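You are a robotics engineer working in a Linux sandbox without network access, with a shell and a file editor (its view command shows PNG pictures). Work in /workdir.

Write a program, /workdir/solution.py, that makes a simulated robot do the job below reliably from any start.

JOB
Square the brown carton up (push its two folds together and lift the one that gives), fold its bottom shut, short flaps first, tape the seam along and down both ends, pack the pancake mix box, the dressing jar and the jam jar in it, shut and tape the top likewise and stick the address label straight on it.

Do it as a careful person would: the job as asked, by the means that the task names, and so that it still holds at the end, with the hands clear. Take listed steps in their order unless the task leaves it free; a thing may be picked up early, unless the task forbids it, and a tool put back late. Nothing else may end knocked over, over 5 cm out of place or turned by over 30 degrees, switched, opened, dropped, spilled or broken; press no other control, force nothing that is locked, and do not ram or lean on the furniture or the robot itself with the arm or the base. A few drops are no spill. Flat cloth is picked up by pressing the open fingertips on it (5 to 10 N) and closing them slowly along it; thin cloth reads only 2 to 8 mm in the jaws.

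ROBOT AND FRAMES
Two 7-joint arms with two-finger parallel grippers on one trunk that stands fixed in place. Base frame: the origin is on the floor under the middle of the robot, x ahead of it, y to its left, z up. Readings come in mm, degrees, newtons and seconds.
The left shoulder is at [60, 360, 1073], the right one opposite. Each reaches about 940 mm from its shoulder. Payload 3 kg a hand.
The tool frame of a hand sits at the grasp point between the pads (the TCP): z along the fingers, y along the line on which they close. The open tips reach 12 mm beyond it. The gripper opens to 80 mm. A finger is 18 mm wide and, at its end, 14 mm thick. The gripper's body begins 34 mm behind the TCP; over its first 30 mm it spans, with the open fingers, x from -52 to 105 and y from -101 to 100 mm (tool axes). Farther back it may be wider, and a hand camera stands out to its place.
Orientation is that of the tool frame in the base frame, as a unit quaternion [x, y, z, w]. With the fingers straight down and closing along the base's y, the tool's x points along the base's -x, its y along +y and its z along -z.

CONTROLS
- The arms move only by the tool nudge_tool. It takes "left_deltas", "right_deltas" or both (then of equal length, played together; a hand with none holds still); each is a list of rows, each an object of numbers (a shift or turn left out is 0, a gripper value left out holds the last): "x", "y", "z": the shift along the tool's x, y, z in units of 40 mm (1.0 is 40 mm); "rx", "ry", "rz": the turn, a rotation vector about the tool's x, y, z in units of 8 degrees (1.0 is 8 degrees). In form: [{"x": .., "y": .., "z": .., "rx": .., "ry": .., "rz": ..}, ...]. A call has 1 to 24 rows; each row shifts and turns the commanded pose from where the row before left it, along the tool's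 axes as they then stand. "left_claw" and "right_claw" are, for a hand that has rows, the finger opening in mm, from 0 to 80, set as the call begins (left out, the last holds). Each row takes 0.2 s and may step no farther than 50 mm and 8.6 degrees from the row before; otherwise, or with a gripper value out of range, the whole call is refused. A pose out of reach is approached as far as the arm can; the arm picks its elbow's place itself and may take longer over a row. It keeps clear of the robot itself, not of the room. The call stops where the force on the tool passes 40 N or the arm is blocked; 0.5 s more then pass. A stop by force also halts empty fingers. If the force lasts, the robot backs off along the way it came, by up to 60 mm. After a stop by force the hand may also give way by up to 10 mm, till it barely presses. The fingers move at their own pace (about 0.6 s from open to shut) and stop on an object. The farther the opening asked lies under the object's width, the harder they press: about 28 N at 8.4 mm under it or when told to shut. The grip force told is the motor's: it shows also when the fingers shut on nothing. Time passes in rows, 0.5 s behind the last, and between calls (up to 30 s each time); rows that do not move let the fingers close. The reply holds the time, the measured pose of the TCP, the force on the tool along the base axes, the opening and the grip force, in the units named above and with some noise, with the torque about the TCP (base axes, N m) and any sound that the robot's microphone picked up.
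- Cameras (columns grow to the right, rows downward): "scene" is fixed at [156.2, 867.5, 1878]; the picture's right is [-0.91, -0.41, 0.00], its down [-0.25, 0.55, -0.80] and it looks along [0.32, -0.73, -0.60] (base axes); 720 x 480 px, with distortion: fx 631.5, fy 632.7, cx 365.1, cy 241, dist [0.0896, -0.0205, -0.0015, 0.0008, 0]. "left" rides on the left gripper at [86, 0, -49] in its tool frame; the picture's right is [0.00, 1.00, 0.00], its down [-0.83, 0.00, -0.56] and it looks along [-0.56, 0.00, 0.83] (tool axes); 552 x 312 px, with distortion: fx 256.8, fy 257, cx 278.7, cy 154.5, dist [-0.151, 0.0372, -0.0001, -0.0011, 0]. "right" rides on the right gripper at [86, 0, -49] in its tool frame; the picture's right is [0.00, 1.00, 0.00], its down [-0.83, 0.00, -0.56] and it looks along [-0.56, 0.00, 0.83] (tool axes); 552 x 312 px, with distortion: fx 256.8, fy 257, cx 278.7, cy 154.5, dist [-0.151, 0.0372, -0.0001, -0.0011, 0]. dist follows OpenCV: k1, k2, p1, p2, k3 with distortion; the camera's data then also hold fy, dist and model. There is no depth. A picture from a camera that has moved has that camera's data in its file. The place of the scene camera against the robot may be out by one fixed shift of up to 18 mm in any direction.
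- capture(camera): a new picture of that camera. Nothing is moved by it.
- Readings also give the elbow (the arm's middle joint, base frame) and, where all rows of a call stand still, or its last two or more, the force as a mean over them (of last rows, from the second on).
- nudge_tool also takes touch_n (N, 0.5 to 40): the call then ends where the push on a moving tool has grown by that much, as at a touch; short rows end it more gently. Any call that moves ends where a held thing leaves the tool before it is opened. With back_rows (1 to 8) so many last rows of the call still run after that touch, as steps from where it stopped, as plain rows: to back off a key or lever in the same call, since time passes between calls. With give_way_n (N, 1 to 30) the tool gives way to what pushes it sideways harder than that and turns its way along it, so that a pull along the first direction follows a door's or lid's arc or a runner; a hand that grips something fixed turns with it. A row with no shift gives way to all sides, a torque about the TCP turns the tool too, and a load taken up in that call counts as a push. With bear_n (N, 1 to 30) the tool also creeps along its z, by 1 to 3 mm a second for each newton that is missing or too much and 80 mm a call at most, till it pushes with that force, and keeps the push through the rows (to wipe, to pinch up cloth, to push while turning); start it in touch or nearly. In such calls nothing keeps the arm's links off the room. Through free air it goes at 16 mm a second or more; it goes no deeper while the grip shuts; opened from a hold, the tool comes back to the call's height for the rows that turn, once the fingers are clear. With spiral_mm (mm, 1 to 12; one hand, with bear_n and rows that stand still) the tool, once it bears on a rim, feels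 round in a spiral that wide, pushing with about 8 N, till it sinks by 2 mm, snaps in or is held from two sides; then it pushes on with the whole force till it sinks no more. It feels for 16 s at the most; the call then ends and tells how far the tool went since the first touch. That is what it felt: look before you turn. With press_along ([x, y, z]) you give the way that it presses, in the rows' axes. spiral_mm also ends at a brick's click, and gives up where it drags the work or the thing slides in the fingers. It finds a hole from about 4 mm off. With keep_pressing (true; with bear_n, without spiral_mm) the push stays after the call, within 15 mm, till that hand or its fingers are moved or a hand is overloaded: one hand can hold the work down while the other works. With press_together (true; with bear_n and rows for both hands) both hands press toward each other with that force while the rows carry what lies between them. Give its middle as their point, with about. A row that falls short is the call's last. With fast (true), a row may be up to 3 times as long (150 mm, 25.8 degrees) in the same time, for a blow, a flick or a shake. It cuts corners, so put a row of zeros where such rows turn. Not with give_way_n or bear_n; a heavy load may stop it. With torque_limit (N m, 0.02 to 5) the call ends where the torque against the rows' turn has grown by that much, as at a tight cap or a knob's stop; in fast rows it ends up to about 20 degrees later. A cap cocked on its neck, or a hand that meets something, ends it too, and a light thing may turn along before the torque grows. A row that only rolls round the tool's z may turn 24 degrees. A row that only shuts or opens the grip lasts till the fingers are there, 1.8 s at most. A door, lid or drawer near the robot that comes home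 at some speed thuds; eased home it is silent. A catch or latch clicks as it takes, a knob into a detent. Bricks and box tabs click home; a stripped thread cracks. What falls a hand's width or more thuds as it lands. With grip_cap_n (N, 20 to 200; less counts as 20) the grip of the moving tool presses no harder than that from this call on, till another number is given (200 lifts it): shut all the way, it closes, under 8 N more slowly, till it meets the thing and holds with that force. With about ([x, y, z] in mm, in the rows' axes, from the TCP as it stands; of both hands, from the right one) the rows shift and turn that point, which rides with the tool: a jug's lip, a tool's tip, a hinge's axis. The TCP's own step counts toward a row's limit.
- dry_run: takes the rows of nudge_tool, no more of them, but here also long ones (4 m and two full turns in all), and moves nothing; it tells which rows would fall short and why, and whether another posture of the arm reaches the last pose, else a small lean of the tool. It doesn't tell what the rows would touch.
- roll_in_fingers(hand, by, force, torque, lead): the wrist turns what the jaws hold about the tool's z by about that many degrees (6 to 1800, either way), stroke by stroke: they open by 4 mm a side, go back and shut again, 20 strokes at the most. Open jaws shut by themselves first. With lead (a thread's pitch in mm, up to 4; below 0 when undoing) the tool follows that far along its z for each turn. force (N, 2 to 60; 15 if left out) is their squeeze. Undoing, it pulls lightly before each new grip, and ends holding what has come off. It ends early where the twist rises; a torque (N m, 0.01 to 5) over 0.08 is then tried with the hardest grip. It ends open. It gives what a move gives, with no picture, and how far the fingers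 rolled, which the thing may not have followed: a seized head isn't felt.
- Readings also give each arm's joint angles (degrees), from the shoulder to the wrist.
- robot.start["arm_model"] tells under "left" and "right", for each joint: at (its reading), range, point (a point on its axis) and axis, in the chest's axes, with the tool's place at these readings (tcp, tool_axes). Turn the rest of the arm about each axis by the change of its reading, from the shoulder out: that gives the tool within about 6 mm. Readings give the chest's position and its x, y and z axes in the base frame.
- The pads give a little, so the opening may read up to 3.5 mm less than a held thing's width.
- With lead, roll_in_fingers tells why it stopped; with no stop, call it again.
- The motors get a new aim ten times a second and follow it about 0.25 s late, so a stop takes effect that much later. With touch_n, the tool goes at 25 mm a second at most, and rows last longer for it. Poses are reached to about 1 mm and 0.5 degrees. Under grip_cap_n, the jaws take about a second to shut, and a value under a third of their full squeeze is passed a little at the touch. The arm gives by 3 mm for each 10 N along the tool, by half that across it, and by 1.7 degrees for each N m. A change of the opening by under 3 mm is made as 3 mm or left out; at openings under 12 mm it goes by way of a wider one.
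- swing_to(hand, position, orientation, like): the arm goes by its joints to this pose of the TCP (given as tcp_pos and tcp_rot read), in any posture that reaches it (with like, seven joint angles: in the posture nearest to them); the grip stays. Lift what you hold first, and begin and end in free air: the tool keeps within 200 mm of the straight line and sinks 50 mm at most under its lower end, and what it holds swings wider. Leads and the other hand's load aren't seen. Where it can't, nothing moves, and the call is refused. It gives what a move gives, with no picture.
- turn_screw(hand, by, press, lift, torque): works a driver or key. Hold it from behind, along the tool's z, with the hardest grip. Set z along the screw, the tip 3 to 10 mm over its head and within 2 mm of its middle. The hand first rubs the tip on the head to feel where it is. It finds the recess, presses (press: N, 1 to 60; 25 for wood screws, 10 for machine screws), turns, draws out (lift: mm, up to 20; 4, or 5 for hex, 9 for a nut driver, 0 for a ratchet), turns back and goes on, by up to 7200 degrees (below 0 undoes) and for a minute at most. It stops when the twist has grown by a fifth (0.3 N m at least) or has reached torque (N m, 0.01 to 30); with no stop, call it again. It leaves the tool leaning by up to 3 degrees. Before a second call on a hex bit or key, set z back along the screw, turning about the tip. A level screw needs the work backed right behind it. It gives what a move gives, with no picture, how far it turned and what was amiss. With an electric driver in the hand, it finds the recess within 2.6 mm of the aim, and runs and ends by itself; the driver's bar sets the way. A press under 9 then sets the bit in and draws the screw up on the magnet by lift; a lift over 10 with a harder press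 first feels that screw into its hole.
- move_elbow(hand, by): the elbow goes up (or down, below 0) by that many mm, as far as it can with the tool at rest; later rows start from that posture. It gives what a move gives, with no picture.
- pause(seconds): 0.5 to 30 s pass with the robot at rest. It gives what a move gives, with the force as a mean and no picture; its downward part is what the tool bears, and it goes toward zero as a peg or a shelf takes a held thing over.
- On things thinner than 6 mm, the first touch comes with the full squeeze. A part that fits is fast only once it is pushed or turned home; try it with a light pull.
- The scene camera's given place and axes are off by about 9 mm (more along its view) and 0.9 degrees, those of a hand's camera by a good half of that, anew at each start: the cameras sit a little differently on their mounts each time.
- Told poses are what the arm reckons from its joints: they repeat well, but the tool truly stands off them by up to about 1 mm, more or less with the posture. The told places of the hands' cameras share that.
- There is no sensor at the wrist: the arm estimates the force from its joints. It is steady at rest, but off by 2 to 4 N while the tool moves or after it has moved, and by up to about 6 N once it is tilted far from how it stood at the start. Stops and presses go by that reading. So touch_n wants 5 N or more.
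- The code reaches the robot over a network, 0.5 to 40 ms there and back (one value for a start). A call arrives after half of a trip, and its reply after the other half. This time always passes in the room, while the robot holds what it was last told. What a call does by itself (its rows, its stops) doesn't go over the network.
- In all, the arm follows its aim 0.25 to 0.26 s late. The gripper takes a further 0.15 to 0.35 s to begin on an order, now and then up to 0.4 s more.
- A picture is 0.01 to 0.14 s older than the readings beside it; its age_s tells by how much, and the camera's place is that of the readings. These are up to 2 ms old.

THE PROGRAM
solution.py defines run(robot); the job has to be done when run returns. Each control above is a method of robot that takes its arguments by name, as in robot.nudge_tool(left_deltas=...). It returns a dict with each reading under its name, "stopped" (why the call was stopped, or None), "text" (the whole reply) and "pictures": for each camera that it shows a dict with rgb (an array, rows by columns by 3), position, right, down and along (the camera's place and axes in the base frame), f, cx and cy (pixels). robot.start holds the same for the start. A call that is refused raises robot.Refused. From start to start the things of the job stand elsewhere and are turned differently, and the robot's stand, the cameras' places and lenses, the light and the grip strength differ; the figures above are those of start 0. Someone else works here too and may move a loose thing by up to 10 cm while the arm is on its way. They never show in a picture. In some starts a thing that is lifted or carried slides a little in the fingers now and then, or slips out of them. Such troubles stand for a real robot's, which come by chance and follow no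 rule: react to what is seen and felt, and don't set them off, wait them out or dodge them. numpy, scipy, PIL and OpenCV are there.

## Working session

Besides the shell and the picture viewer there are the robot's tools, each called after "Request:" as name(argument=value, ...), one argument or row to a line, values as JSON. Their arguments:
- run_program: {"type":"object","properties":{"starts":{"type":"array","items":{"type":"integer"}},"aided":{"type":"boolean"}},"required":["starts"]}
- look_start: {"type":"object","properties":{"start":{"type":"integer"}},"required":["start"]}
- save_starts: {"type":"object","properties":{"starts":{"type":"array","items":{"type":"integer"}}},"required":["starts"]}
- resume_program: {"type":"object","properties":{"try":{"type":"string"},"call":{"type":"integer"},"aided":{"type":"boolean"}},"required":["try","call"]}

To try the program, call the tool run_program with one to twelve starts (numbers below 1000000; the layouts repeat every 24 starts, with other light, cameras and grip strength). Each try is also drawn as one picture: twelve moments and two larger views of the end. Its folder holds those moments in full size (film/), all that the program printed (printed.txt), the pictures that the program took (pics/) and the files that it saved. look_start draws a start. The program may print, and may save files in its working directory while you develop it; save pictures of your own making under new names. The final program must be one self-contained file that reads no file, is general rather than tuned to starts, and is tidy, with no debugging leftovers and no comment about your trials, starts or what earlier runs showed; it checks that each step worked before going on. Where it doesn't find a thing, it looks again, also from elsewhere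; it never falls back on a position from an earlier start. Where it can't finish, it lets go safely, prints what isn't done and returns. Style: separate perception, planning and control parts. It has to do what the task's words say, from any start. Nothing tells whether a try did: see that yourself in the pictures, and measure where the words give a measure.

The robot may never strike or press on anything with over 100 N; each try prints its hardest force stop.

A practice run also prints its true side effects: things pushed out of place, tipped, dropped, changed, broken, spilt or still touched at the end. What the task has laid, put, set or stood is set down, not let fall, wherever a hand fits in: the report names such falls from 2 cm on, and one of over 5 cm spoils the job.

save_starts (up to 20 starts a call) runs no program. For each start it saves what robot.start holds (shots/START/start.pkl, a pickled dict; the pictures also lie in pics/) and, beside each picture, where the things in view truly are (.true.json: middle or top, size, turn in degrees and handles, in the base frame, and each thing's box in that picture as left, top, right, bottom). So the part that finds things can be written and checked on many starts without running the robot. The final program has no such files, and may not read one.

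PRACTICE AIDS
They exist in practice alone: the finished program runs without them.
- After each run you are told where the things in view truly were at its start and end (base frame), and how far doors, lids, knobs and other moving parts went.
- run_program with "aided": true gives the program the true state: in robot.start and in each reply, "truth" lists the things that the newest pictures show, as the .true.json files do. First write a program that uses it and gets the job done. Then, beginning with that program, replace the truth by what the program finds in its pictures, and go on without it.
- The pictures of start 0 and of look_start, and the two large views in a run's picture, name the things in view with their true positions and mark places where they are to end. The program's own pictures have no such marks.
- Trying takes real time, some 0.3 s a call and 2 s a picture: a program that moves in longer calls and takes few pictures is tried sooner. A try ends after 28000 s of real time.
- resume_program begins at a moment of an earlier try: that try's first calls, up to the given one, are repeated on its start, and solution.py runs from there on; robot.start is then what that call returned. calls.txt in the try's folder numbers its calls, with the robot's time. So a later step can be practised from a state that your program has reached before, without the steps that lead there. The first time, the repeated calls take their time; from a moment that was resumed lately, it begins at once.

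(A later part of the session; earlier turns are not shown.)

```bash
cd /workdir; cat src/40_plans.py
```

```text
# =============================================================================================
# Planning: the paths of the steps
# =============================================================================================

SIDES = {'left': 1, 'right': -1}
LONG_WALLS = {'left': LEFT, 'right': RIGHT}


def by_hand(pairs):
    return {hand: [pair[hand] for pair in pairs] for hand in pairs[0]}


# ---- squaring the carton up

def fold_grip(floor, skew, left_push, right_push):
    """Fingertips in the notches of both folds.  The left hand leans out as the wall rises toward its camera."""
    lean = ramp(skew, (15, 30, 45, 60, 70, 90), (10, 12, 25, 38, 45, 63))
    left_height = max(CARD, 1.5 + 18 * sin(lean), 2 + 61 * sin(lean) - 56 * cos(lean))
    crease = floor.at(0, -LENGTH / 2, CARD)
    left = crease + floor.y * math.sqrt(LENGTH ** 2 - (left_height - CARD) ** 2) + Z * (left_height - CARD)
    right = crease + (Z * sin(skew) - floor.y * cos(skew)) * (WIDTH - right_push)
    return {'left': Pose.touching(left + unit(right - left) * left_push, leaning(-floor.y, lean), TIP_CAMERA_SIDE),
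            'right': Pose.touching(right, leaning(floor.y, 10), TIP_CAMERA_SIDE)}


def fold_approach(floor, skew=2):
    apart = fold_grip(floor, skew, -7, -7)
    return {hand: [pose.raised(110), pose.raised(12), pose] for hand, pose in apart.items()}


def fold_lift(start, goal, first=2):
    """The folds are pushed together and the right one is lifted, while the carton is slid to its goal."""
    pairs = []
    for skew in span(first, 90, 4):
        push = ramp(skew, (6, 15, 30, 45, 70, 78), (8, 6, 4, 3, 3, 1))
        pairs.append(fold_grip(start.toward(goal, ramp(skew, (max(20, first), 86), (0, 1))), skew, push, push))
    return by_hand(pairs + [fold_grip(goal, 90, 1, 4)])


def fold_release(floor):
    pose = fold_grip(floor, 90, 1, 4)['left']
    return [pose.moved(floor.y * 8 - Z * 3), pose.moved(floor.y * 22 - Z * 2), pose.moved(floor.y * 45 + Z * 60),
            pose.moved(floor.y * 60 + Z * 200)]


def fold_arc(floor, first, last):
    """The right fingertips alone carry their fold on, bearing on it so that the carton stays put."""
    return [fold_grip(floor, skew, 0, ramp(skew, (90, 115, 133), (4, 2.5, 1.5)) if last > first else -1)['right']
            for skew in span(first, last, 4)]


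# ---- standing it up

def flap_pinch(carton, aside, camera):
    """A level hand on the edge of the uppermost flap of the lying tube."""
    flap = carton.flap(LEFT)
    pointing = turn(Z, -20) @ -flap.z
    return Pose(flap.at(0, 0, FLAP - 11) + carton.floor().y * aside, axes(pointing, camera * np.cross(Z, pointing)))


def standing_up(carton, place):
    """The carton's poses from lying to standing on its flaps at a place."""
    floor, poses = carton.floor(), []
    swivel = wrap(place.yaw - floor.yaw + 90, 180)
    swivel += 180 if swivel < 0 else 0
    for share in np.linspace(0, 1, 13):
        tip = 90 * ramp(share, (0, 0.7), (0, 1))
        under = (WIDTH / 2 + CARD) * cos(tip) + ON_FLAPS * sin(tip)
        middle = floor.p + (place.p - floor.p) * share + Z * (under + 25)
        poses.append(Pose(middle, turn(Z, swivel * ramp(share, (0.1, 1), (0, 1))) @ turn(floor.y, tip) @ carton.pose.R))
    return poses + [poses[-1].raised(-19), poses[-1].raised(-26.5)]


def flap_slide(carton, goal, camera):
    """A hand comes down on the edge of the right flap of the standing carton, and slides the carton by it."""
    flap = carton.flap(RIGHT)
    pinch = Pose(flap.at(0, 0, FLAP - 10), axes(-flap.z, camera * flap.x))
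    return [pinch.backed(50)] + riding(pinch, [carton.pose, carton.pose.raised(1), goal.raised(1)])


# ---- folding the flaps

def short_fold(carton, wall, angle, press):
    """The shut right fingertips ride on the free edge of a short flap."""
    inward = -carton.wall(wall).y
    edge = carton.flap(wall, min(angle, 90)).at(0, CARD / 2, FLAP) + carton.pose.y * 15 - inward * 6
    sunk = press + 56 * math.tan(math.radians(max(0, angle - 90)))
    return Pose.touching(edge - Z * sunk, leaning(carton.pose.y, 28), TIP_FAR_SIDE)


def short_folding(carton, wall):
    first = carton.upper[wall]
    touch = short_fold(carton, wall, first, 0)
    fold = [short_fold(carton, wall, angle, ramp(angle, (0, 20, 45, 90), (6, 4.5, 2, 0.5)))
            for angle in span(first, 110, 5)]
    back = [short_fold(carton, wall, angle, -2) for angle in span(100, 40, 10)]
    return [touch.raised(35), touch.raised(4)], fold, back + [back[-1].raised(40)]


def short_hold(carton, angle):
    """The right fingertips on the free edges of both short flaps, and the opening with which they keep to the edges."""
    height = SHORT_HINGE + FLAP * cos(angle) + CARD / 2 * sin(angle) - 0.5
    return (Pose.touching(carton.pose.at(0, 15, height), leaning(carton.pose.y, 28), TIP_FAR_SIDE),
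            ramp(angle, (55, 65, 75, 90), (80, 68, 60, 56)))


def long_fold(carton, hand, angle, press):
    """Shut fingertips ride on the free edge of a long flap; the left ones keep clear of the holding hand."""
    along, out, back, twist = (-85, 35, 35, 18) if hand == 'left' else (36, 30, 5, 0)
    box, wall = carton.pose, LONG_WALLS[hand]
    pointing = -Z - carton.wall(wall).y * math.tan(math.radians(out)) + box.x * math.tan(math.radians(back))
    edge = carton.flap(wall, angle).at(0, CARD / 2, FLAP) + box.x * along
    return Pose.touching(edge - Z * press, axes(pointing, -box.x) @ turn(Z, twist), TIP_CAMERA_SIDE)


def long_folding(carton, hand, first, last):
    return [long_fold(carton, hand, angle, ramp(angle, (-30, 0, 20, 45, 90), (3, 4.5, 5.5, 2.5, 0)))
            for angle in span(first, last, 5)]


def seam_press(carton, depth=7):
    """The left fingertips astride the seam, at its near end."""
    lid = carton.lid()
    return Pose.touching(lid.at(-82, 0, -depth), leaning(-lid.x, -35), TIP_CAMERA_SIDE)


def side_press(carton, depth=9):
    """The left fingertips on the left flap, beside the gun's track."""
    lid = carton.lid()
    return Pose.touching(lid.at(20, 52, -depth), leaning(lid.y, -45), TIP_CAMERA_SIDE)


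# ---- turning it over

def wall_press(middle, side, angle, cone, press):
    """Fingertips on a long wall; the wrist points toward the robot at angle 0 and straight up at 90."""
    outward = side * middle.y
    wrist = outward * sin(cone) + (Z * sin(angle) - middle.x * cos(angle)) * cos(cone)
    return Pose.touching(middle.p + outward * (WIDTH / 2 + CARD - press), axes(-wrist, outward), TIP_FAR_SIDE)


def squeeze(middle, turned, press):
    """The left fingertips are a pivot; the open right ones turn the carton about it."""
    return {'left': wall_press(middle, 1, 75, 50, press), 'right': wall_press(middle, -1, 35 + turned, 45, press)}


def quarter_turn(start, goal, below, beside):
    """Both hands' poses for a quarter turn; the carton reaches below and beside the pivot by so much."""
    pairs = [squeeze(start, 0, 4), squeeze(start.raised(12), 0, 4)]
    for turned in span(0, 90, 7.5):
        height = start.p[2] - below + below * cos(turned) + beside * sin(turned) + 14
        pairs.append(squeeze(start.toward(goal, turned / 90).at_height(height), turned, 4))
    return by_hand(pairs + [squeeze(goal.raised(5), 90, 4), squeeze(goal.raised(-0.5), 90, 4)])


def turning_over(carton, site):
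    """The carton's middle before and after each of two quarter turns, and the hands' paths for them."""
    end, regrip = LENGTH / 2 + CARD, 10
    halfway, last = site.moved(site.x * 15).raised(end), site.raised(ON_BOTTOM + regrip)
    again = halfway.moved(-site.x * regrip)
    return [(carton.pose, halfway, quarter_turn(carton.pose, halfway, ON_FLAPS, end)),
            (again, last, quarter_turn(again, last, end, ON_BOTTOM + regrip))]


# ---- opening the top out for packing

def flap_push(flap, R, reach, face):
    """The fingertips' nearest edge on a flap's inner (-1) or outer (+1) face."""
    tip = min((TIP_CAMERA_SIDE, TIP_FAR_SIDE), key=lambda tip: face * (R @ tip) @ flap.y)
    return Pose.touching(flap.at(0, face * CARD / 2, reach), R, tip)


def long_spread(carton, angle):
    lean = ramp(-angle, (0, 40, 90), (22, 20, 8))
    return {hand: flap_push(carton.flap(wall, angle), leaning(carton.wall(wall).y, -lean), 63, -1)
            for hand, wall in LONG_WALLS.items()}


def long_gather(carton, angle, lean=35):
    """The fingers lift the spread long flaps by their edges, then push on their outer faces."""
    poses = {}
    for hand, wall in LONG_WALLS.items():
        flap, R = carton.flap(wall, angle), leaning(carton.wall(wall).y, -lean)
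        poses[hand] = (Pose.touching(flap.at(0, CARD / 2, FLAP), R, TIP_FAR_SIDE - 14 * Z) if angle < -lean
                       else Pose.touching(flap.at(0, CARD / 2, FLAP - 14), R, TIP_FAR_SIDE))
    return poses


# ---- taping

GUN_HOLD = Pose(GUN_GRIP, axes(-Z, -X))


def gun_pose(lid, along, height, pitch):
    """The gun with its roller's middle at this place over the seam, its handle raised by pitch."""
    forward, up = lid.x * cos(pitch) - Z * sin(pitch), lid.x * sin(pitch) + Z * cos(pitch)
    return Pose.touching(lid.at(along, 0, height), np.column_stack([forward, up, np.cross(forward, up)]), GUN_ROLLER)


def tape_track(bite=4.5, down=56):
    """Stretches of (along, height, pitch) of the roller: up the far end, along the seam, down the near end."""
    end, gap = LENGTH / 2 + CARD, ROLLER_RADIUS - bite
    far = [(end + gap, height, 95) for height in span(-down, 0, 10)]
    far += [(end + ramp(a, (0, 90), (gap, 11)) * cos(a), ramp(a, (0, 90), (gap, 11)) * sin(a), 95 - a * 20 / 90)
            for a in span(15, 90, 15)]
    top = [(along, 11, ramp(along, (-end, end), (35, 75))) for along in span(end, -end, 12)]
    near = [(-end - ramp(a, (0, 90), (11, gap)) * sin(a), ramp(a, (0, 90), (11, gap)) * cos(a), 35 - a * 50 / 90)
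            for a in span(10, 90, 10)]
    near += [(-end - gap, height, -15) for height in span(-8, -down, 10)]
    return far, top, near


def cutting_track(down=56):
    """The roller backs off the near end and the handle rises, till the blade faces the wall."""
    return [(-135, -down, pitch) for pitch in span(-15, 55, 7)]


# ---- labelling

LABEL_ASIDE = -36        # from the seam
LABEL_BALLS = np.array([(x, 0, z, radius) for x in (-20, 20) for z, radius in ((50, 22), (85, 36))], float)


def label_hold(frame, point, pitch, camera):
    """A hand that points along the frame's x and down by pitch, closing in the upright plane."""
    return Pose(point, axes(frame.x * cos(pitch) - Z * sin(pitch), camera * frame.y))


def label_peeling(feeder, camera):
    pinch = label_hold(feeder, feeder.outer(LABEL_END + (6, 0, 13)), 37, camera)
    lifts = ((0, 10), (8, 30), (25, 60), (45, 90), (50, 130))
    return [pinch.backed(45), pinch] + [pinch.moved(feeder.x * ahead + Z * up) for ahead, up in lifts]


def label_laying(lid, camera):
    """The hanging label's far end is set on a long flap, and the hand comes down in an arc round it."""
    end = lid.at(LABEL_LENGTH / 2, LABEL_ASIDE, 0)
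    arc = [label_hold(lid, end + 106 * (Z * sin(angle) - lid.x * cos(angle)), 45, camera) for angle in span(55, 12.5, 5)]
    return [arc[0].raised(50)] + arc


def label_dab(lid, along, depth):
    return Pose.touching(lid.at(along, LABEL_ASIDE, -depth), leaning(-lid.x, 0), 12 * Z)


# ---- taking things

def good_grasp(name, place, camera_side, lean):
    """The fingertips near the top of a good, which leaves the hand high above it."""
    height, aside = (PANCAKE_SIZE[2] - (5 if lean else 0), 0) if name == PANCAKE else (JAR_HEIGHT - 1, -lean / 5)
    return Pose(place.at(0, 0, height) + camera_side * aside, leaning(camera_side, lean))


def hub_press(gun, shoulder, camera, aside, depth):
    """The fingertips on the near half of the gun's roll, leaning as much as the reach asks for."""
    hub = gun.outer(GUN_HUB)
    outward = level(hub - shoulder)
    lean = ramp(np.linalg.norm(outward), (800, 880, 910), (12, 30, 42))
    return Pose.touching(hub - unit(outward) * 20 - Z * depth, leaning(turn(Z, aside) @ outward * camera, camera * lean),
                         TIP_FAR_SIDE if camera > 0 else TIP_CAMERA_SIDE)


def flat_press(floor, depth):
    """The open fingertips on the middle of the flat carton."""
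    return Pose.touching(floor.at(0, -WIDTH / 2, 12 - depth), leaning(-floor.x, 0), 12 * Z)


def riding(pose, places):
    """The poses of a hand that goes with a thing through these places; it has this pose at the first."""
    hold = places[0].inverse() @ pose
    return [place @ hold for place in places]


def load_balls(name, hold):
    """Small balls all over a thing that is held; hold is the tool's pose in the thing's frame."""
    points = hold.inner(np.vstack([solid.surface(55) for solid in SHAPES[name]]))
    return np.column_stack([points, np.full(len(points), 4.0)])


# ---- looking

CAMERA_PLACE, CAMERA_SLANT = vec(86, 0, -49), 34
SURVEY_VIEWS = ((-60, -280, -25), (-20, -20, 5), (-80, 240, 40),              # the target on the table, and the azimuth
                (60, -330, 0), (60, 330, 55), (-120, 0, 25), (0, -200, 30), (0, 200, 15))
CALIBRATING_VIEWS = ((170, 8, 340), (85, 24, 400), (0, 0, 280), (-80, 24, 340))              # azimuth, slant, distance
OTHER_VIEWS = ((0, 0, 0), (45, 10, 0), (-45, 10, 0), (-20, 5, 30), (20, 5, 0), (0, 15, 130), (-20, 25, 60), (-80, 0, 0), (80, 0, 0))


def viewpoint(target, azimuth, slant, distance):
    """The hand's pose whose camera looks at a target along azimuth, slanting so far from straight down."""
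    sight = heading(azimuth) * sin(slant) - Z * cos(slant)
    return Pose.touching(target - sight * distance, leaning(-heading(azimuth), CAMERA_SLANT - slant), CAMERA_PLACE)
```

```bash
cd /workdir; cat src/60_job.py
```

```text
# =============================================================================================
# Control: the job
# =============================================================================================

TRIES = 3


def expect(condition, complaint):
    if not condition:
        raise Trouble(complaint)


def possible(action):
    try:
        action()
    except Trouble:
        return False
    return True


class Job:
    """The steps of the job.  Each looks first, does what is left to do, and checks what came of it."""

    def __init__(self, robot):
        self.body = Body(robot)
        self.room = Room()
        self.mover = Mover(self.body, self.room)
        self.planner = Planner(self.mover.arms, self.room)
        self.eyes = Eyes(self.room)
        self.taken = {}                 # for a hand: what it holds, and where that was taken from with which grasp
        self.holding = False            # whether the left hand holds the flaps shut
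        self.gun_home = None

    def steps(self):
        return [('find the things', self.survey), ('square the carton up', self.square_up), ('stand it on its top', self.stand_up),
                ('shut and tape its bottom', self.close), ('put the tape gun aside', self.return_gun), ('turn the carton over', self.turn_over),
                ('open its top out', self.open_out), ('pack the goods', self.pack), ('raise the top flaps', self.gather),
                ('shut and tape its top', self.close), ('put the tape gun back', self.return_gun), ('stick the label on', self.label)]

    def attempt(self, step):
        """Tries a step till it works.  Returns None, or what stood against it."""
        for _ in range(TRIES):
            try:
                return step()
            except Trouble as trouble:
                complaint = str(trouble)
                note('trouble', trouble)
                self.let_go()
        return complaint

    # ---- looking

    def picture(self, hand='right'):
        """A picture, with the balls of the robot that may hide things in it."""
        picture, (middles, radii) = self.body.picture(hand), self.mover.other_arm(hand)
        fingers = finger_balls(self.body.opening(hand))
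        fingers[:, :3] = self.body.pose(hand).outer(fingers[:, :3])
        return dict(picture, hand=hand, hiding=np.vstack([np.column_stack([middles[0], radii]), fingers]))

    def views(self, target, distance, slant, azimuth=None):
        """Pictures of a target from one place after another."""
        self.park('left')
        azimuth = bearing(self.planner.out_from('right', target)) if azimuth is None else azimuth
        for aside, slanting, farther in OTHER_VIEWS:
            pose = viewpoint(target, azimuth + aside, slant + slanting, distance + farther)
            if possible(lambda: self.mover.reach('right', [pose], claw=80)):
                yield self.picture()

    def find(self, name):
        for picture in self.views(self.room.places[name].p + 50 * Z, 290, 28):
            if self.eyes.locate(name, picture):
                return self.room.places[name]
        raise Trouble('the %s is not to be seen' % name)

    def inspect(self, expected=None):
        """Looks at the carton, which should be as expected; a lying tube is looked into."""
        carton = self.room.carton = expected or self.room.carton
        top = max(solid.corners()[:, 2].max() for solid in carton.solids())
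        pictures = []
        for picture in (self.views(carton.pose.at_height(top - 30).p, 330, 20) if carton.stands() or carton.skew < 10
                        else self.views(carton.pose.at(0, 0, 70), 350, 48, carton.floor().yaw)):
            pictures = pictures[-1:] + [picture]
            if self.eyes.inspect(pictures):
                return self.room.carton
        raise Trouble('the carton is not to be seen')

    def approach(self, name, plan, claw):
        """Takes a hand to the start of the path that plan makes for a thing, till the thing is seen to be still there.

        Returns the hand, its path, and how the thing lies off from where the path was made for."""
        places = self.room.places
        self.find(name)
        for _ in range(4):
            (hand, path), before = plan(), places[name]
            self.park(OTHER[hand])
            self.mover.reach(hand, path, (name, CARTON) if self.room.carton.holds(path[-1]) else (name,), claw)
            if self.eyes.locate(name, self.picture(hand)) and places[name].distance_to(before) < 16 and places[name].angle_to(before) < 10:
                places[name] = places[name] if hand == 'right' else before
                return hand, path, places[name] @ before.inverse()
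            self.find(name)
        raise Trouble('the %s does not stay where it was seen' % name)

    def survey(self):
        """Looks round till all things are found, then from all sides to learn how the camera sits."""
        pictures = []
        self.park('left')

        def look(*where):
            if possible(lambda: self.mover.reach('right', [viewpoint(*where)])):
                pictures.append(self.picture())
        for count, (ahead, aside, azimuth) in enumerate(SURVEY_VIEWS, 1):
            look((self.room.places.get(TABLE) or BEFORE_ROBOT).at(ahead, aside, 0), azimuth, 35, 480)
            if count >= 3 and self.eyes.survey(pictures):
                break
        else:
            raise Trouble('not all things are to be seen')
        for azimuth, slant, distance in CALIBRATING_VIEWS:
            look(self.room.carton.pose.p, azimuth, slant, distance)
        self.eyes.calibrate(pictures)

    # ---- getting clear

    def park(self, hand):
        if self.body.aim[hand].distance_to(PARKS[hand]) > 60 and not (hand == 'left' and self.holding):
            expect(self.mover.park(hand), 'the %s hand finds no way back' % hand)

    def take(self, hand, name, grasp, width, claw):
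        """Comes down on a thing, grips it and lifts it a little."""
        body = self.body
        body.go(hand, grasp.raised(35), step=20)
        expect(not body.go(hand, grasp, step=5, touch_n=10), 'the fingers met something beside the %s' % name)
        expect(abs(body.grip(hand, claw) - width) < 5, 'the %s is not in the fingers' % name)
        self.taken[hand] = name, self.room.places.pop(name), grasp, width
        self.mover.loads[hand] = load_balls(name, self.taken[hand][1].inverse() @ grasp)
        body.go(hand, grasp.raised(14), step=5)

    def release(self, hand, height):
        """Opens a hand; what it held is taken to be under it, at this height."""
        name, place, grasp, width = self.taken.pop(hand)
        place = self.body.pose(hand) @ grasp.inverse() @ place
        self.room.places[name] = Pose.upright(place.p, place.yaw).at_height(height)
        self.mover.loads[hand] = NO_LOAD
        self.body.grip(hand, max(width + 14, 50))

    def set_down(self, hand, pose):
        name, place, grasp, _ = self.taken[hand]
        self.body.go(hand, pose.at_height(min(self.body.aim[hand].p[2], pose.p[2] + 30)), step=20)
        expect(self.body.go(hand, pose.raised(-9), step=2, touch_n=8), 'there is nothing under the %s' % name)
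        self.release(hand, (pose @ grasp.inverse() @ place).p[2])

    def put_back(self, hand):
        _, place, grasp, width = self.taken[hand]
        if abs(self.body.opening(hand) - width) < 8:
            if self.body.aim[hand].distance_to(grasp) > 20:
                self.mover.reach(hand, [grasp.raised(100), grasp], step=25)
            self.set_down(hand, grasp)
        else:
            self.release(hand, place.p[2])
        self.body.go(hand, self.body.aim[hand].raised(90), step=20)

    def let_go(self):
        """Puts back what the hands hold and takes them clear."""
        body = self.body
        self.holding = False
        body.rest()
        for hand in ('right', 'left'):
            if hand in self.taken:
                possible(lambda: self.put_back(hand))
            elif body.aim[hand].p[2] < PARKS[hand].p[2] - 30:
                possible(lambda: body.go(hand, body.aim[hand].backed(30).raised(15), body.aim[hand].backed(30).raised(90),
                                         claw=max(30, body.opening(hand)), step=10))
        for hand in HANDS:
            possible(lambda: self.park(hand))

    # ---- the goods

    def loose_goods(self):
        return [name for name in GOODS if not self.room.carton.holds(self.room.places[name])]

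    def carry(self, name, plan):
        """Takes a good and sets it down at the end of the path that plan makes.  If it slips, it is taken again."""
        body, width = self.body, PANCAKE_SIZE[1] if name == PANCAKE else 2 * JAR_RADIUS
        for _ in range(TRIES):
            hand, path, change = self.approach(name, plan, 76)
            try:
                self.take(hand, name, change @ path[1], width, width - 12)
                body.go(hand, *path[2:-1], step=25, swivel=6)
                expect(abs(body.opening(hand) - width) < 5, 'the %s has slipped out of the fingers' % name)
                self.set_down(hand, path[-1])
            except Trouble as trouble:
                note('trouble', trouble)
                self.let_go()
                if name in self.room.places and not self.room.carton.holds(self.find(name)):
                    continue
                return
            body.go(hand, body.aim[hand].at_height(max(pose.p[2] for pose in path)), step=25)
            return
        raise Trouble('the %s cannot be carried' % name)

    def shift(self, wanted, plan, space):
        """Shifts one of the wanted goods as plan says, or else one that is in the hands' way."""
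        planner, places = self.planner, self.room.places
        others = sorted(set(self.loose_goods()) - {wanted[0]}, key=lambda name: places[name].distance_to(places[wanted[0]]))
        choices = [(name, functools.partial(plan, name)) for name in wanted]
        choices += [(name, functools.partial(planner.freeing, name, wanted[0], space)) for name in others]
        for name, choice in choices:
            if possible(choice):
                return self.carry(name, choice)
        raise Trouble('the %s cannot be shifted' % wanted[0])

    def clear(self, space):
        """Sets aside the goods that stand in the working space."""
        planner, places = self.planner, self.room.places
        for _ in range(8):
            wanted = [name for name in self.loose_goods() if planner.in_way(name, places[name], space)]
            if not wanted:
                return
            self.shift(sorted(wanted, key=lambda name: -places[name].p[1]), lambda name: planner.clearing(name, space), space)
        raise Trouble('the goods do not get out of the way')

    def pack(self):
        planner = self.planner
        for name in self.loose_goods():
            self.inspect()
            for _ in range(4):
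                if not possible(lambda: planner.packing(name)):
                    self.shift([name], lambda name: planner.fetching(name, NO_LOAD), NO_LOAD)
            self.carry(name, lambda: planner.packing(name))
            expect(self.room.carton.holds(self.find(name)), 'the %s is not in the carton' % name)

    # ---- the carton

    def make_room(self):
        """Slides the flat carton to where both hands get at its folds, and clears the table round it."""
        body, planner = self.body, self.planner
        for _ in range(4):
            floor = self.room.carton.floor()
            goal = floor if planner.fold_room(floor) >= 4 else planner.fold_start()
            self.clear(planner.working_space(goal))
            if goal is not floor:
                path = riding(flat_press(floor, 3), [floor, floor.toward(goal, 1.05)])
                self.mover.reach('right', [path[0].raised(60)] + path, (CARTON,), 80)
                body.go('right', path[0].raised(8), step=15)
                body.go('right', path[0], step=2)
                body.go('right', path[1], step=5, swivel=1)
                body.go('right', path[1].raised(60))
            if self.inspect(Carton.lying(goal, 2)).floor().distance_to(floor) < 5 and goal is floor:
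                return
        raise Trouble('the flat carton does not slide')

    def lift_fold(self):
        """Both hands push the folds together and raise the right one, till the walls stand square."""
        body, carton, goal = self.body, self.room.carton, self.planner.fold_goal()
        approach, lift = fold_approach(carton.floor(), carton.skew), fold_lift(carton.floor(), goal, carton.skew)
        after = {'left': fold_release(goal), 'right': fold_arc(goal, 90, 133)}
        for hand in ('right', 'left'):
            self.mover.reach(hand, approach[hand] + lift[hand] + after[hand], (CARTON,), 30)
        self.room.carton = carton.sheared(45)
        body.move({hand: path[1:2] for hand, path in approach.items()}, step=20)
        body.move({hand: path[2:] for hand, path in approach.items()}, step=4)
        body.move({hand: path[:1] for hand, path in lift.items()}, step=2)
        expect(carton.skew > 10 or all(body.force(hand) @ goal.y * SIDES[hand] > 5 for hand in HANDS), 'the fingers have missed the folds')
        body.move(lift, step=5, swivel=2)
        self.room.carton = Carton.lying(goal, 90)
        expect(body.force('right')[2] > 4, 'the fold has not come up')
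        body.go('left', *after['left'][:2], step=3)
        body.go('left', *after['left'][2:])

    def square_up(self):
        """The creases are bent well past square, since they spring back."""
        body = self.body
        if self.room.carton.skew > 10:
            self.inspect()
        if self.room.carton.skew < 10:
            self.make_room()
        if self.room.carton.skew < 75:
            self.lift_fold()
        else:
            touch = fold_arc(self.room.carton.floor(), self.room.carton.skew, 133)
            self.mover.reach('right', [touch[0].raised(60)] + touch, (CARTON,), 30)
            body.go('right', touch[0].raised(10), step=10)
        floor = self.room.carton.floor()
        body.go('right', *fold_arc(floor, self.room.carton.skew, 133), step=4)
        body.rest(6)
        back = fold_arc(floor, 130, 92)
        body.go('right', *back, step=5)
        body.go('right', back[-1].moved(30 * Z - 8 * floor.y))
        expect(abs(self.inspect(Carton.lying(floor, 90)).skew - 90) < 7, 'the carton is not square')

    def stand_up(self):
        body, carton = self.body, self.room.carton
        if carton.stands():
            self.inspect()
            return
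        poses = standing_up(carton, self.planner.site())
        paths = ([pinch.moved(carton.pose.z * 45)] + riding(pinch, [carton.pose] + poses)
                 for pinch in (flap_pinch(carton, aside, camera) for aside in (20, 40, 60) for camera in (1, -1)))
        path = self.planner.best(paths, CARTON, hand='left')
        self.park('right')
        self.mover.reach('left', path, (CARTON,), 30)
        body.go('left', path[1], step=8)
        expect(1 < body.grip('left', 0) < 7, 'the flap is not in the fingers')
        body.go('left', *path[2:-1], step=15, swivel=4)
        body.go('left', path[-1], step=2)
        expect(body.opening('left') > 1, 'the carton has slipped out of the fingers')
        self.room.carton = carton.changed(pose=poses[-1].raised(1.5))
        body.grip('left', 30)
        body.go('left', path[-1].raised(60))
        self.inspect()

    def press_along(self, hand, above, path, step=5):
        """Comes down on the first pose of a path and follows it."""
        self.body.go(hand, *above, step=10)
        self.body.go(hand, path[0], step=2)
        self.body.go(hand, *path[1:], step=step)

    def ride_flap(self, above, path):
        self.mover.reach('right', above + path, (CARTON,), 0)
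        self.press_along('right', above, path)

    def centre(self):
        """Slides the standing carton to its site, if it has wandered off and has a flap up to take it by."""
        body = self.body
        for _ in range(3):
            carton = self.room.carton
            goal = self.planner.site().at_height(carton.pose.p[2])
            if np.all(np.abs(goal.inner(carton.pose.p)) < (10, 18, 1)) and goal.angle_to(carton.pose) < 3.5 or abs(carton.upper[RIGHT]) > 25:
                return
            path = self.planner.best((flap_slide(carton, goal, camera) for camera in (1, -1)), CARTON)
            self.mover.reach('right', path, (CARTON,), 30)
            body.go('right', path[1], step=8)
            expect(1 < body.grip('right', 0) < 7, 'the flap is not in the fingers')
            body.go('right', *path[2:], step=5, swivel=2)
            body.grip('right', 30)
            body.go('right', path[-1].backed(50))
            self.inspect(carton.changed(pose=goal))

    def fold_short_flaps(self):
        for wall in (FAR, NEAR):
            if self.room.carton.upper[wall] < 35:
                above, fold, leaving = short_folding(self.room.carton, wall)
                self.ride_flap(above, fold)
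                self.body.go('right', *leaving, step=8)
                expect(self.inspect(self.room.carton.with_flap(wall, 55)).upper[wall] > 35, 'a short flap has not folded')

    def fold_long_flaps(self):
        """The right hand holds the short flaps down till the left flap lies over them; the left one ends astride the seam."""
        body, mover, carton = self.body, self.mover, self.room.carton
        (hold, _), first = short_hold(carton, 90), carton.upper[LEFT]
        if first < 35:
            mover.reach('right', [hold.raised(90), hold], (CARTON,), 80)
            body.go('right', hold.raised(65))
            for pose, opening in (short_hold(carton, angle) for angle in (54, 60, 66, 73, 81, 90)):
                body.go('right', pose, claw=opening, step=4)
            self.room.carton = carton.with_flap(FAR, 90).with_flap(NEAR, 90)
        fold, rest = long_folding(carton, 'left', first, max(45, first)), long_folding(carton, 'left', max(45, first), 90)
        above = [fold[0].raised(20).moved(carton.pose.y * 60), fold[0].raised(20), fold[0].raised(9)]
        mover.reach('left', above + fold, (CARTON,), 0, later=rest + [seam_press(carton), side_press(carton)])
        self.press_along('left', above[1:], fold)
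        if first < 35:
            body.go('right', hold.backed(25), step=5)
            body.go('right', hold.backed(150))
        body.go('left', *rest, step=5)
        self.room.carton = self.room.carton.with_flap(LEFT, 90)
        fold = long_folding(carton, 'right', carton.upper[RIGHT], 90)
        self.ride_flap([fold[0].raised(40), fold[0].raised(9)], fold)
        body.go('left', seam_press(carton), claw=30, step=3, swivel=4)
        body.go('right', fold[-1].raised(12), step=4)
        body.go('right', fold[-1].backed(110))
        self.holding = True
        expect(self.inspect(carton.changed(upper=SHUT)).upper == SHUT, 'the flaps are not shut')

    def close(self):
        self.stage_gun()
        self.inspect()
        self.centre()
        self.fold_short_flaps()
        self.centre()
        self.fold_long_flaps()
        self.tape()

    def turn_over(self):
        body, carton, site = self.body, self.inspect(), self.planner.site()
        if carton.lower == SHUT:
            return
        self.clear(self.planner.working_space())
        turns, apart = turning_over(carton, site), squeeze(carton.pose, 0, -25)
        self.mover.reach_both({hand: [apart[hand].raised(110), apart[hand]] + turns[0][2][hand] + turns[1][2][hand] for hand in HANDS},
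                              (CARTON,), {'left': 0, 'right': 60})
        body.move(by_hand([apart]), step=25)
        for first, last, paths in turns:
            body.move(by_hand([squeeze(first, 0, -15), squeeze(first, 0, -4)]), step=10, swivel=6)
            body.move(by_hand([squeeze(first, 0, 4)]), step=2)
            expect((body.force('left') - body.force('right')) @ first.y > 6, 'the fingers have missed the walls')
            body.move(paths, step=7, swivel=3)
            body.move(by_hand([squeeze(last, 90, -15)]), step=3)
            if first is carton.pose:
                body.move(by_hand([squeeze(last, turned, -15) for turned in span(90, 0, 15)]), step=10, swivel=6)
        body.move(by_hand([squeeze(last.raised(25), 90, -25), squeeze(last.raised(190), 90, -60)]))
        self.inspect(Carton(site.raised(ON_BOTTOM), lower=SHUT))

    def push_flaps(self, above, pairs):
        """Both hands come down beside two opposite flaps and push them at once, so that the carton stays put."""
        paths = by_hand(pairs)
        self.mover.reach_both({hand: [path[0].raised(above)] + path for hand, path in paths.items()}, (CARTON,),
                              dict.fromkeys(HANDS, 50))
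        self.body.move(paths, step=8)
        self.body.move({hand: [path[-1].raised(above)] for hand, path in paths.items()})

    def open_out(self):
        """Sets the goods ready, then bends the long flaps far out to let the hand in."""
        planner = self.planner
        space = planner.working_space()
        for name in GOODS * 2:
            place, fetch = self.room.places[name], functools.partial(planner.fetching, space=space)
            if not planner.takeable(name, place, 6) or not planner.packable(name, place, 4) and possible(lambda: fetch(name)):
                self.shift([name], fetch, space)
        self.clear(space)
        carton = self.inspect()
        self.push_flaps(50, [long_spread(carton, angle) for angle in np.r_[span(14, -135, 10), -135, -135, span(-120, -30, 15)]])
        carton = self.inspect(carton.with_flap(LEFT, -68).with_flap(RIGHT, -68))
        expect(max(carton.upper[LEFT], carton.upper[RIGHT]) < -55, 'the long flaps are not open wide')

    def gather(self):
        carton = self.inspect()
        first = min(carton.upper[LEFT], carton.upper[RIGHT]) - 12
        pairs = [long_gather(carton, angle) for angle in np.r_[span(first, 18, 10), span(8, -22, 10)]]
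        beside = {hand: pose.moved(carton.pose.y * SIDES[hand] * 22) for hand, pose in pairs[0].items()}
        self.push_flaps(70, [beside] + pairs)
        carton = self.inspect(carton.with_flap(LEFT, -6).with_flap(RIGHT, -6))
        expect(min(carton.upper[LEFT], carton.upper[RIGHT]) > -18, 'the long flaps have not come up')

    # ---- taping

    def slide_gun(self, plan):
        _, path, change = self.approach(GUN, lambda: self.planner.gun_dragging(plan()), 44)
        start = self.room.places[GUN]
        self.gun_home = self.gun_home or start
        self.press_along('right', [change @ path[1]], [change @ path[2]] + path[3:-1], step=4)
        self.room.places[GUN] = path[-2] @ (change @ path[2]).inverse() @ start
        self.body.go('right', path[-1], step=15)

    def stage_gun(self):
        """Slides the gun to where its handle can be taken."""
        for _ in range(5):
            if self.planner.grip_room(self.find(GUN)) >= 0:
                return
            self.slide_gun(self.planner.gun_fetching)
        raise Trouble('the tape gun does not come within reach')

    def take_gun(self):
        places = self.room.places
        self.stage_gun()
        self.approach(GUN, lambda: ('right', [(places[GUN] @ GUN_HOLD).raised(by) for by in (90, 0, 110)]), 50)
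        self.gun_home, grip = self.gun_home or places[GUN], places[GUN] @ GUN_HOLD
        self.take('right', GUN, grip, HANDLE_WIDTH, 0)
        snap(self, 'lifted')
        self.body.go('right', grip.raised(100), step=20)

    def return_gun(self):
        places = self.room.places
        for _ in range(5):
            if self.find(GUN).distance_to(self.gun_home) < 20 and places[GUN].angle_to(self.gun_home) < 12:
                return
            self.slide_gun(lambda: self.planner.gun_slide(self.gun_home) or between(places[GUN], self.gun_home))
        raise Trouble('the tape gun does not go back to its place')

    def tape(self):
        body, mover = self.body, self.mover
        carton = self.room.carton
        self.take_gun()
        lid = carton.lid()
        far, top, near = ([gun_pose(lid, *stop) @ GUN_HOLD for stop in track] for track in tape_track())
        cut = [gun_pose(lid, *stop) @ GUN_HOLD for stop in cutting_track()]
        start = far[0].moved(lid.x * 15)
        mover.reach('right', [start.raised(100), start] + far + top[:5], (CARTON,), step=25, later=top[5:] + near + cut)
        snap(self, 'above')
        body.sounds.clear()
        self.press_along('right', [start, far[0].moved(lid.x * 8)], far, step=3)
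        snap(self, 'far')
        body.go('right', *top[:5], step=4)
        aside = side_press(carton)
        body.go('left', body.aim['left'].raised(15), step=5)
        body.go('left', body.aim['left'].moved(lid.y * 40 + Z * 30), aside.raised(35), claw=40)
        self.press_along('left', [aside.raised(14)], [aside] * 2)
        body.go('right', *top[5:], step=5, swivel=2)
        snap(self, 'top')
        body.go('right', *near, step=3, swivel=3)
        snap(self, 'near')
        body.go('right', *cut, step=6, swivel=3)
        for ahead in range(8, 22, 2):
            if 'snap' not in body.sounds:
                body.go('right', cut[-1].moved(lid.x * ahead), step=2)
        snap(self, 'cut')
        body.go('right', cut[-1].moved(-lid.x * 25), step=5)
        body.go('right', cut[-1].moved(-lid.x * 25 - lid.y * 170).at_height(1080), step=20)
        body.go('left', aside.moved(lid.y * 30 + Z * 60))
        self.holding = False
        self.park('left')
        expect('snap' in body.sounds, 'the tape is not cut')
        self.put_back('right')

    # ---- labelling

    def label_path(self):
        """The peeling path, with the camera on a side that also suits the laying."""
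        feeder, lid = self.room.places[FEEDER], self.room.carton.lid()
        arm, solids = self.mover.arms['right'], self.room.solids(FEEDER, CARTON)
        camera = max((-1, 1), key=lambda camera: min(arm.best_rating(path, solids, finger_balls(0))
                                                     for path in (label_peeling(feeder, camera), label_laying(lid, camera))))
        return 'right', label_peeling(feeder, camera)

    def label(self):
        body = self.body
        lid = self.inspect().lid()
        _, peel, change = self.approach(FEEDER, self.label_path, 50)
        path = label_laying(lid, np.sign(peel[0].x @ self.room.places[FEEDER].y))
        body.go('right', change @ peel[1], step=5)
        body.grip('right', 0)
        body.go('right', *(change @ pose for pose in peel[2:]), step=5)
        snap(self, 'peeled')
        self.mover.loads['right'] = LABEL_BALLS
        self.mover.reach('right', path, (CARTON, *GOODS), step=15)
        self.mover.loads['right'] = NO_LOAD
        snap(self, 'over')
        body.go('right', *path[1:], step=4)
        body.go('right', path[-1].raised(4), claw=12)
        body.rest(1)
        body.go('right', path[-1].raised(4).backed(40), step=3)
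        body.go('right', path[-1].raised(70).backed(40))
        self.press_label(lid)

    def press_label(self, lid):
        stops = span(48, -48, 16)
        self.mover.reach('right', [label_dab(lid, stops[0], -50), label_dab(lid, stops[-1], 0)], (CARTON,), 24)
        for along in stops:
            self.press_along('right', [label_dab(lid, along, -8)], [label_dab(lid, along, depth) for depth in (5, 5, -8)])
        self.body.go('right', label_dab(lid, stops[-1], -80))
        self.inspect()


def run(robot):
    job = Job(robot)
    steps = job.steps()
    for done, (_, step) in enumerate(steps):
        complaint = job.attempt(step)
        if complaint:
            print('Stopped because %s.  Not done: %s.' % (complaint, '; '.join(task for task, _ in steps[done:])))
            return
    job.let_go()
```

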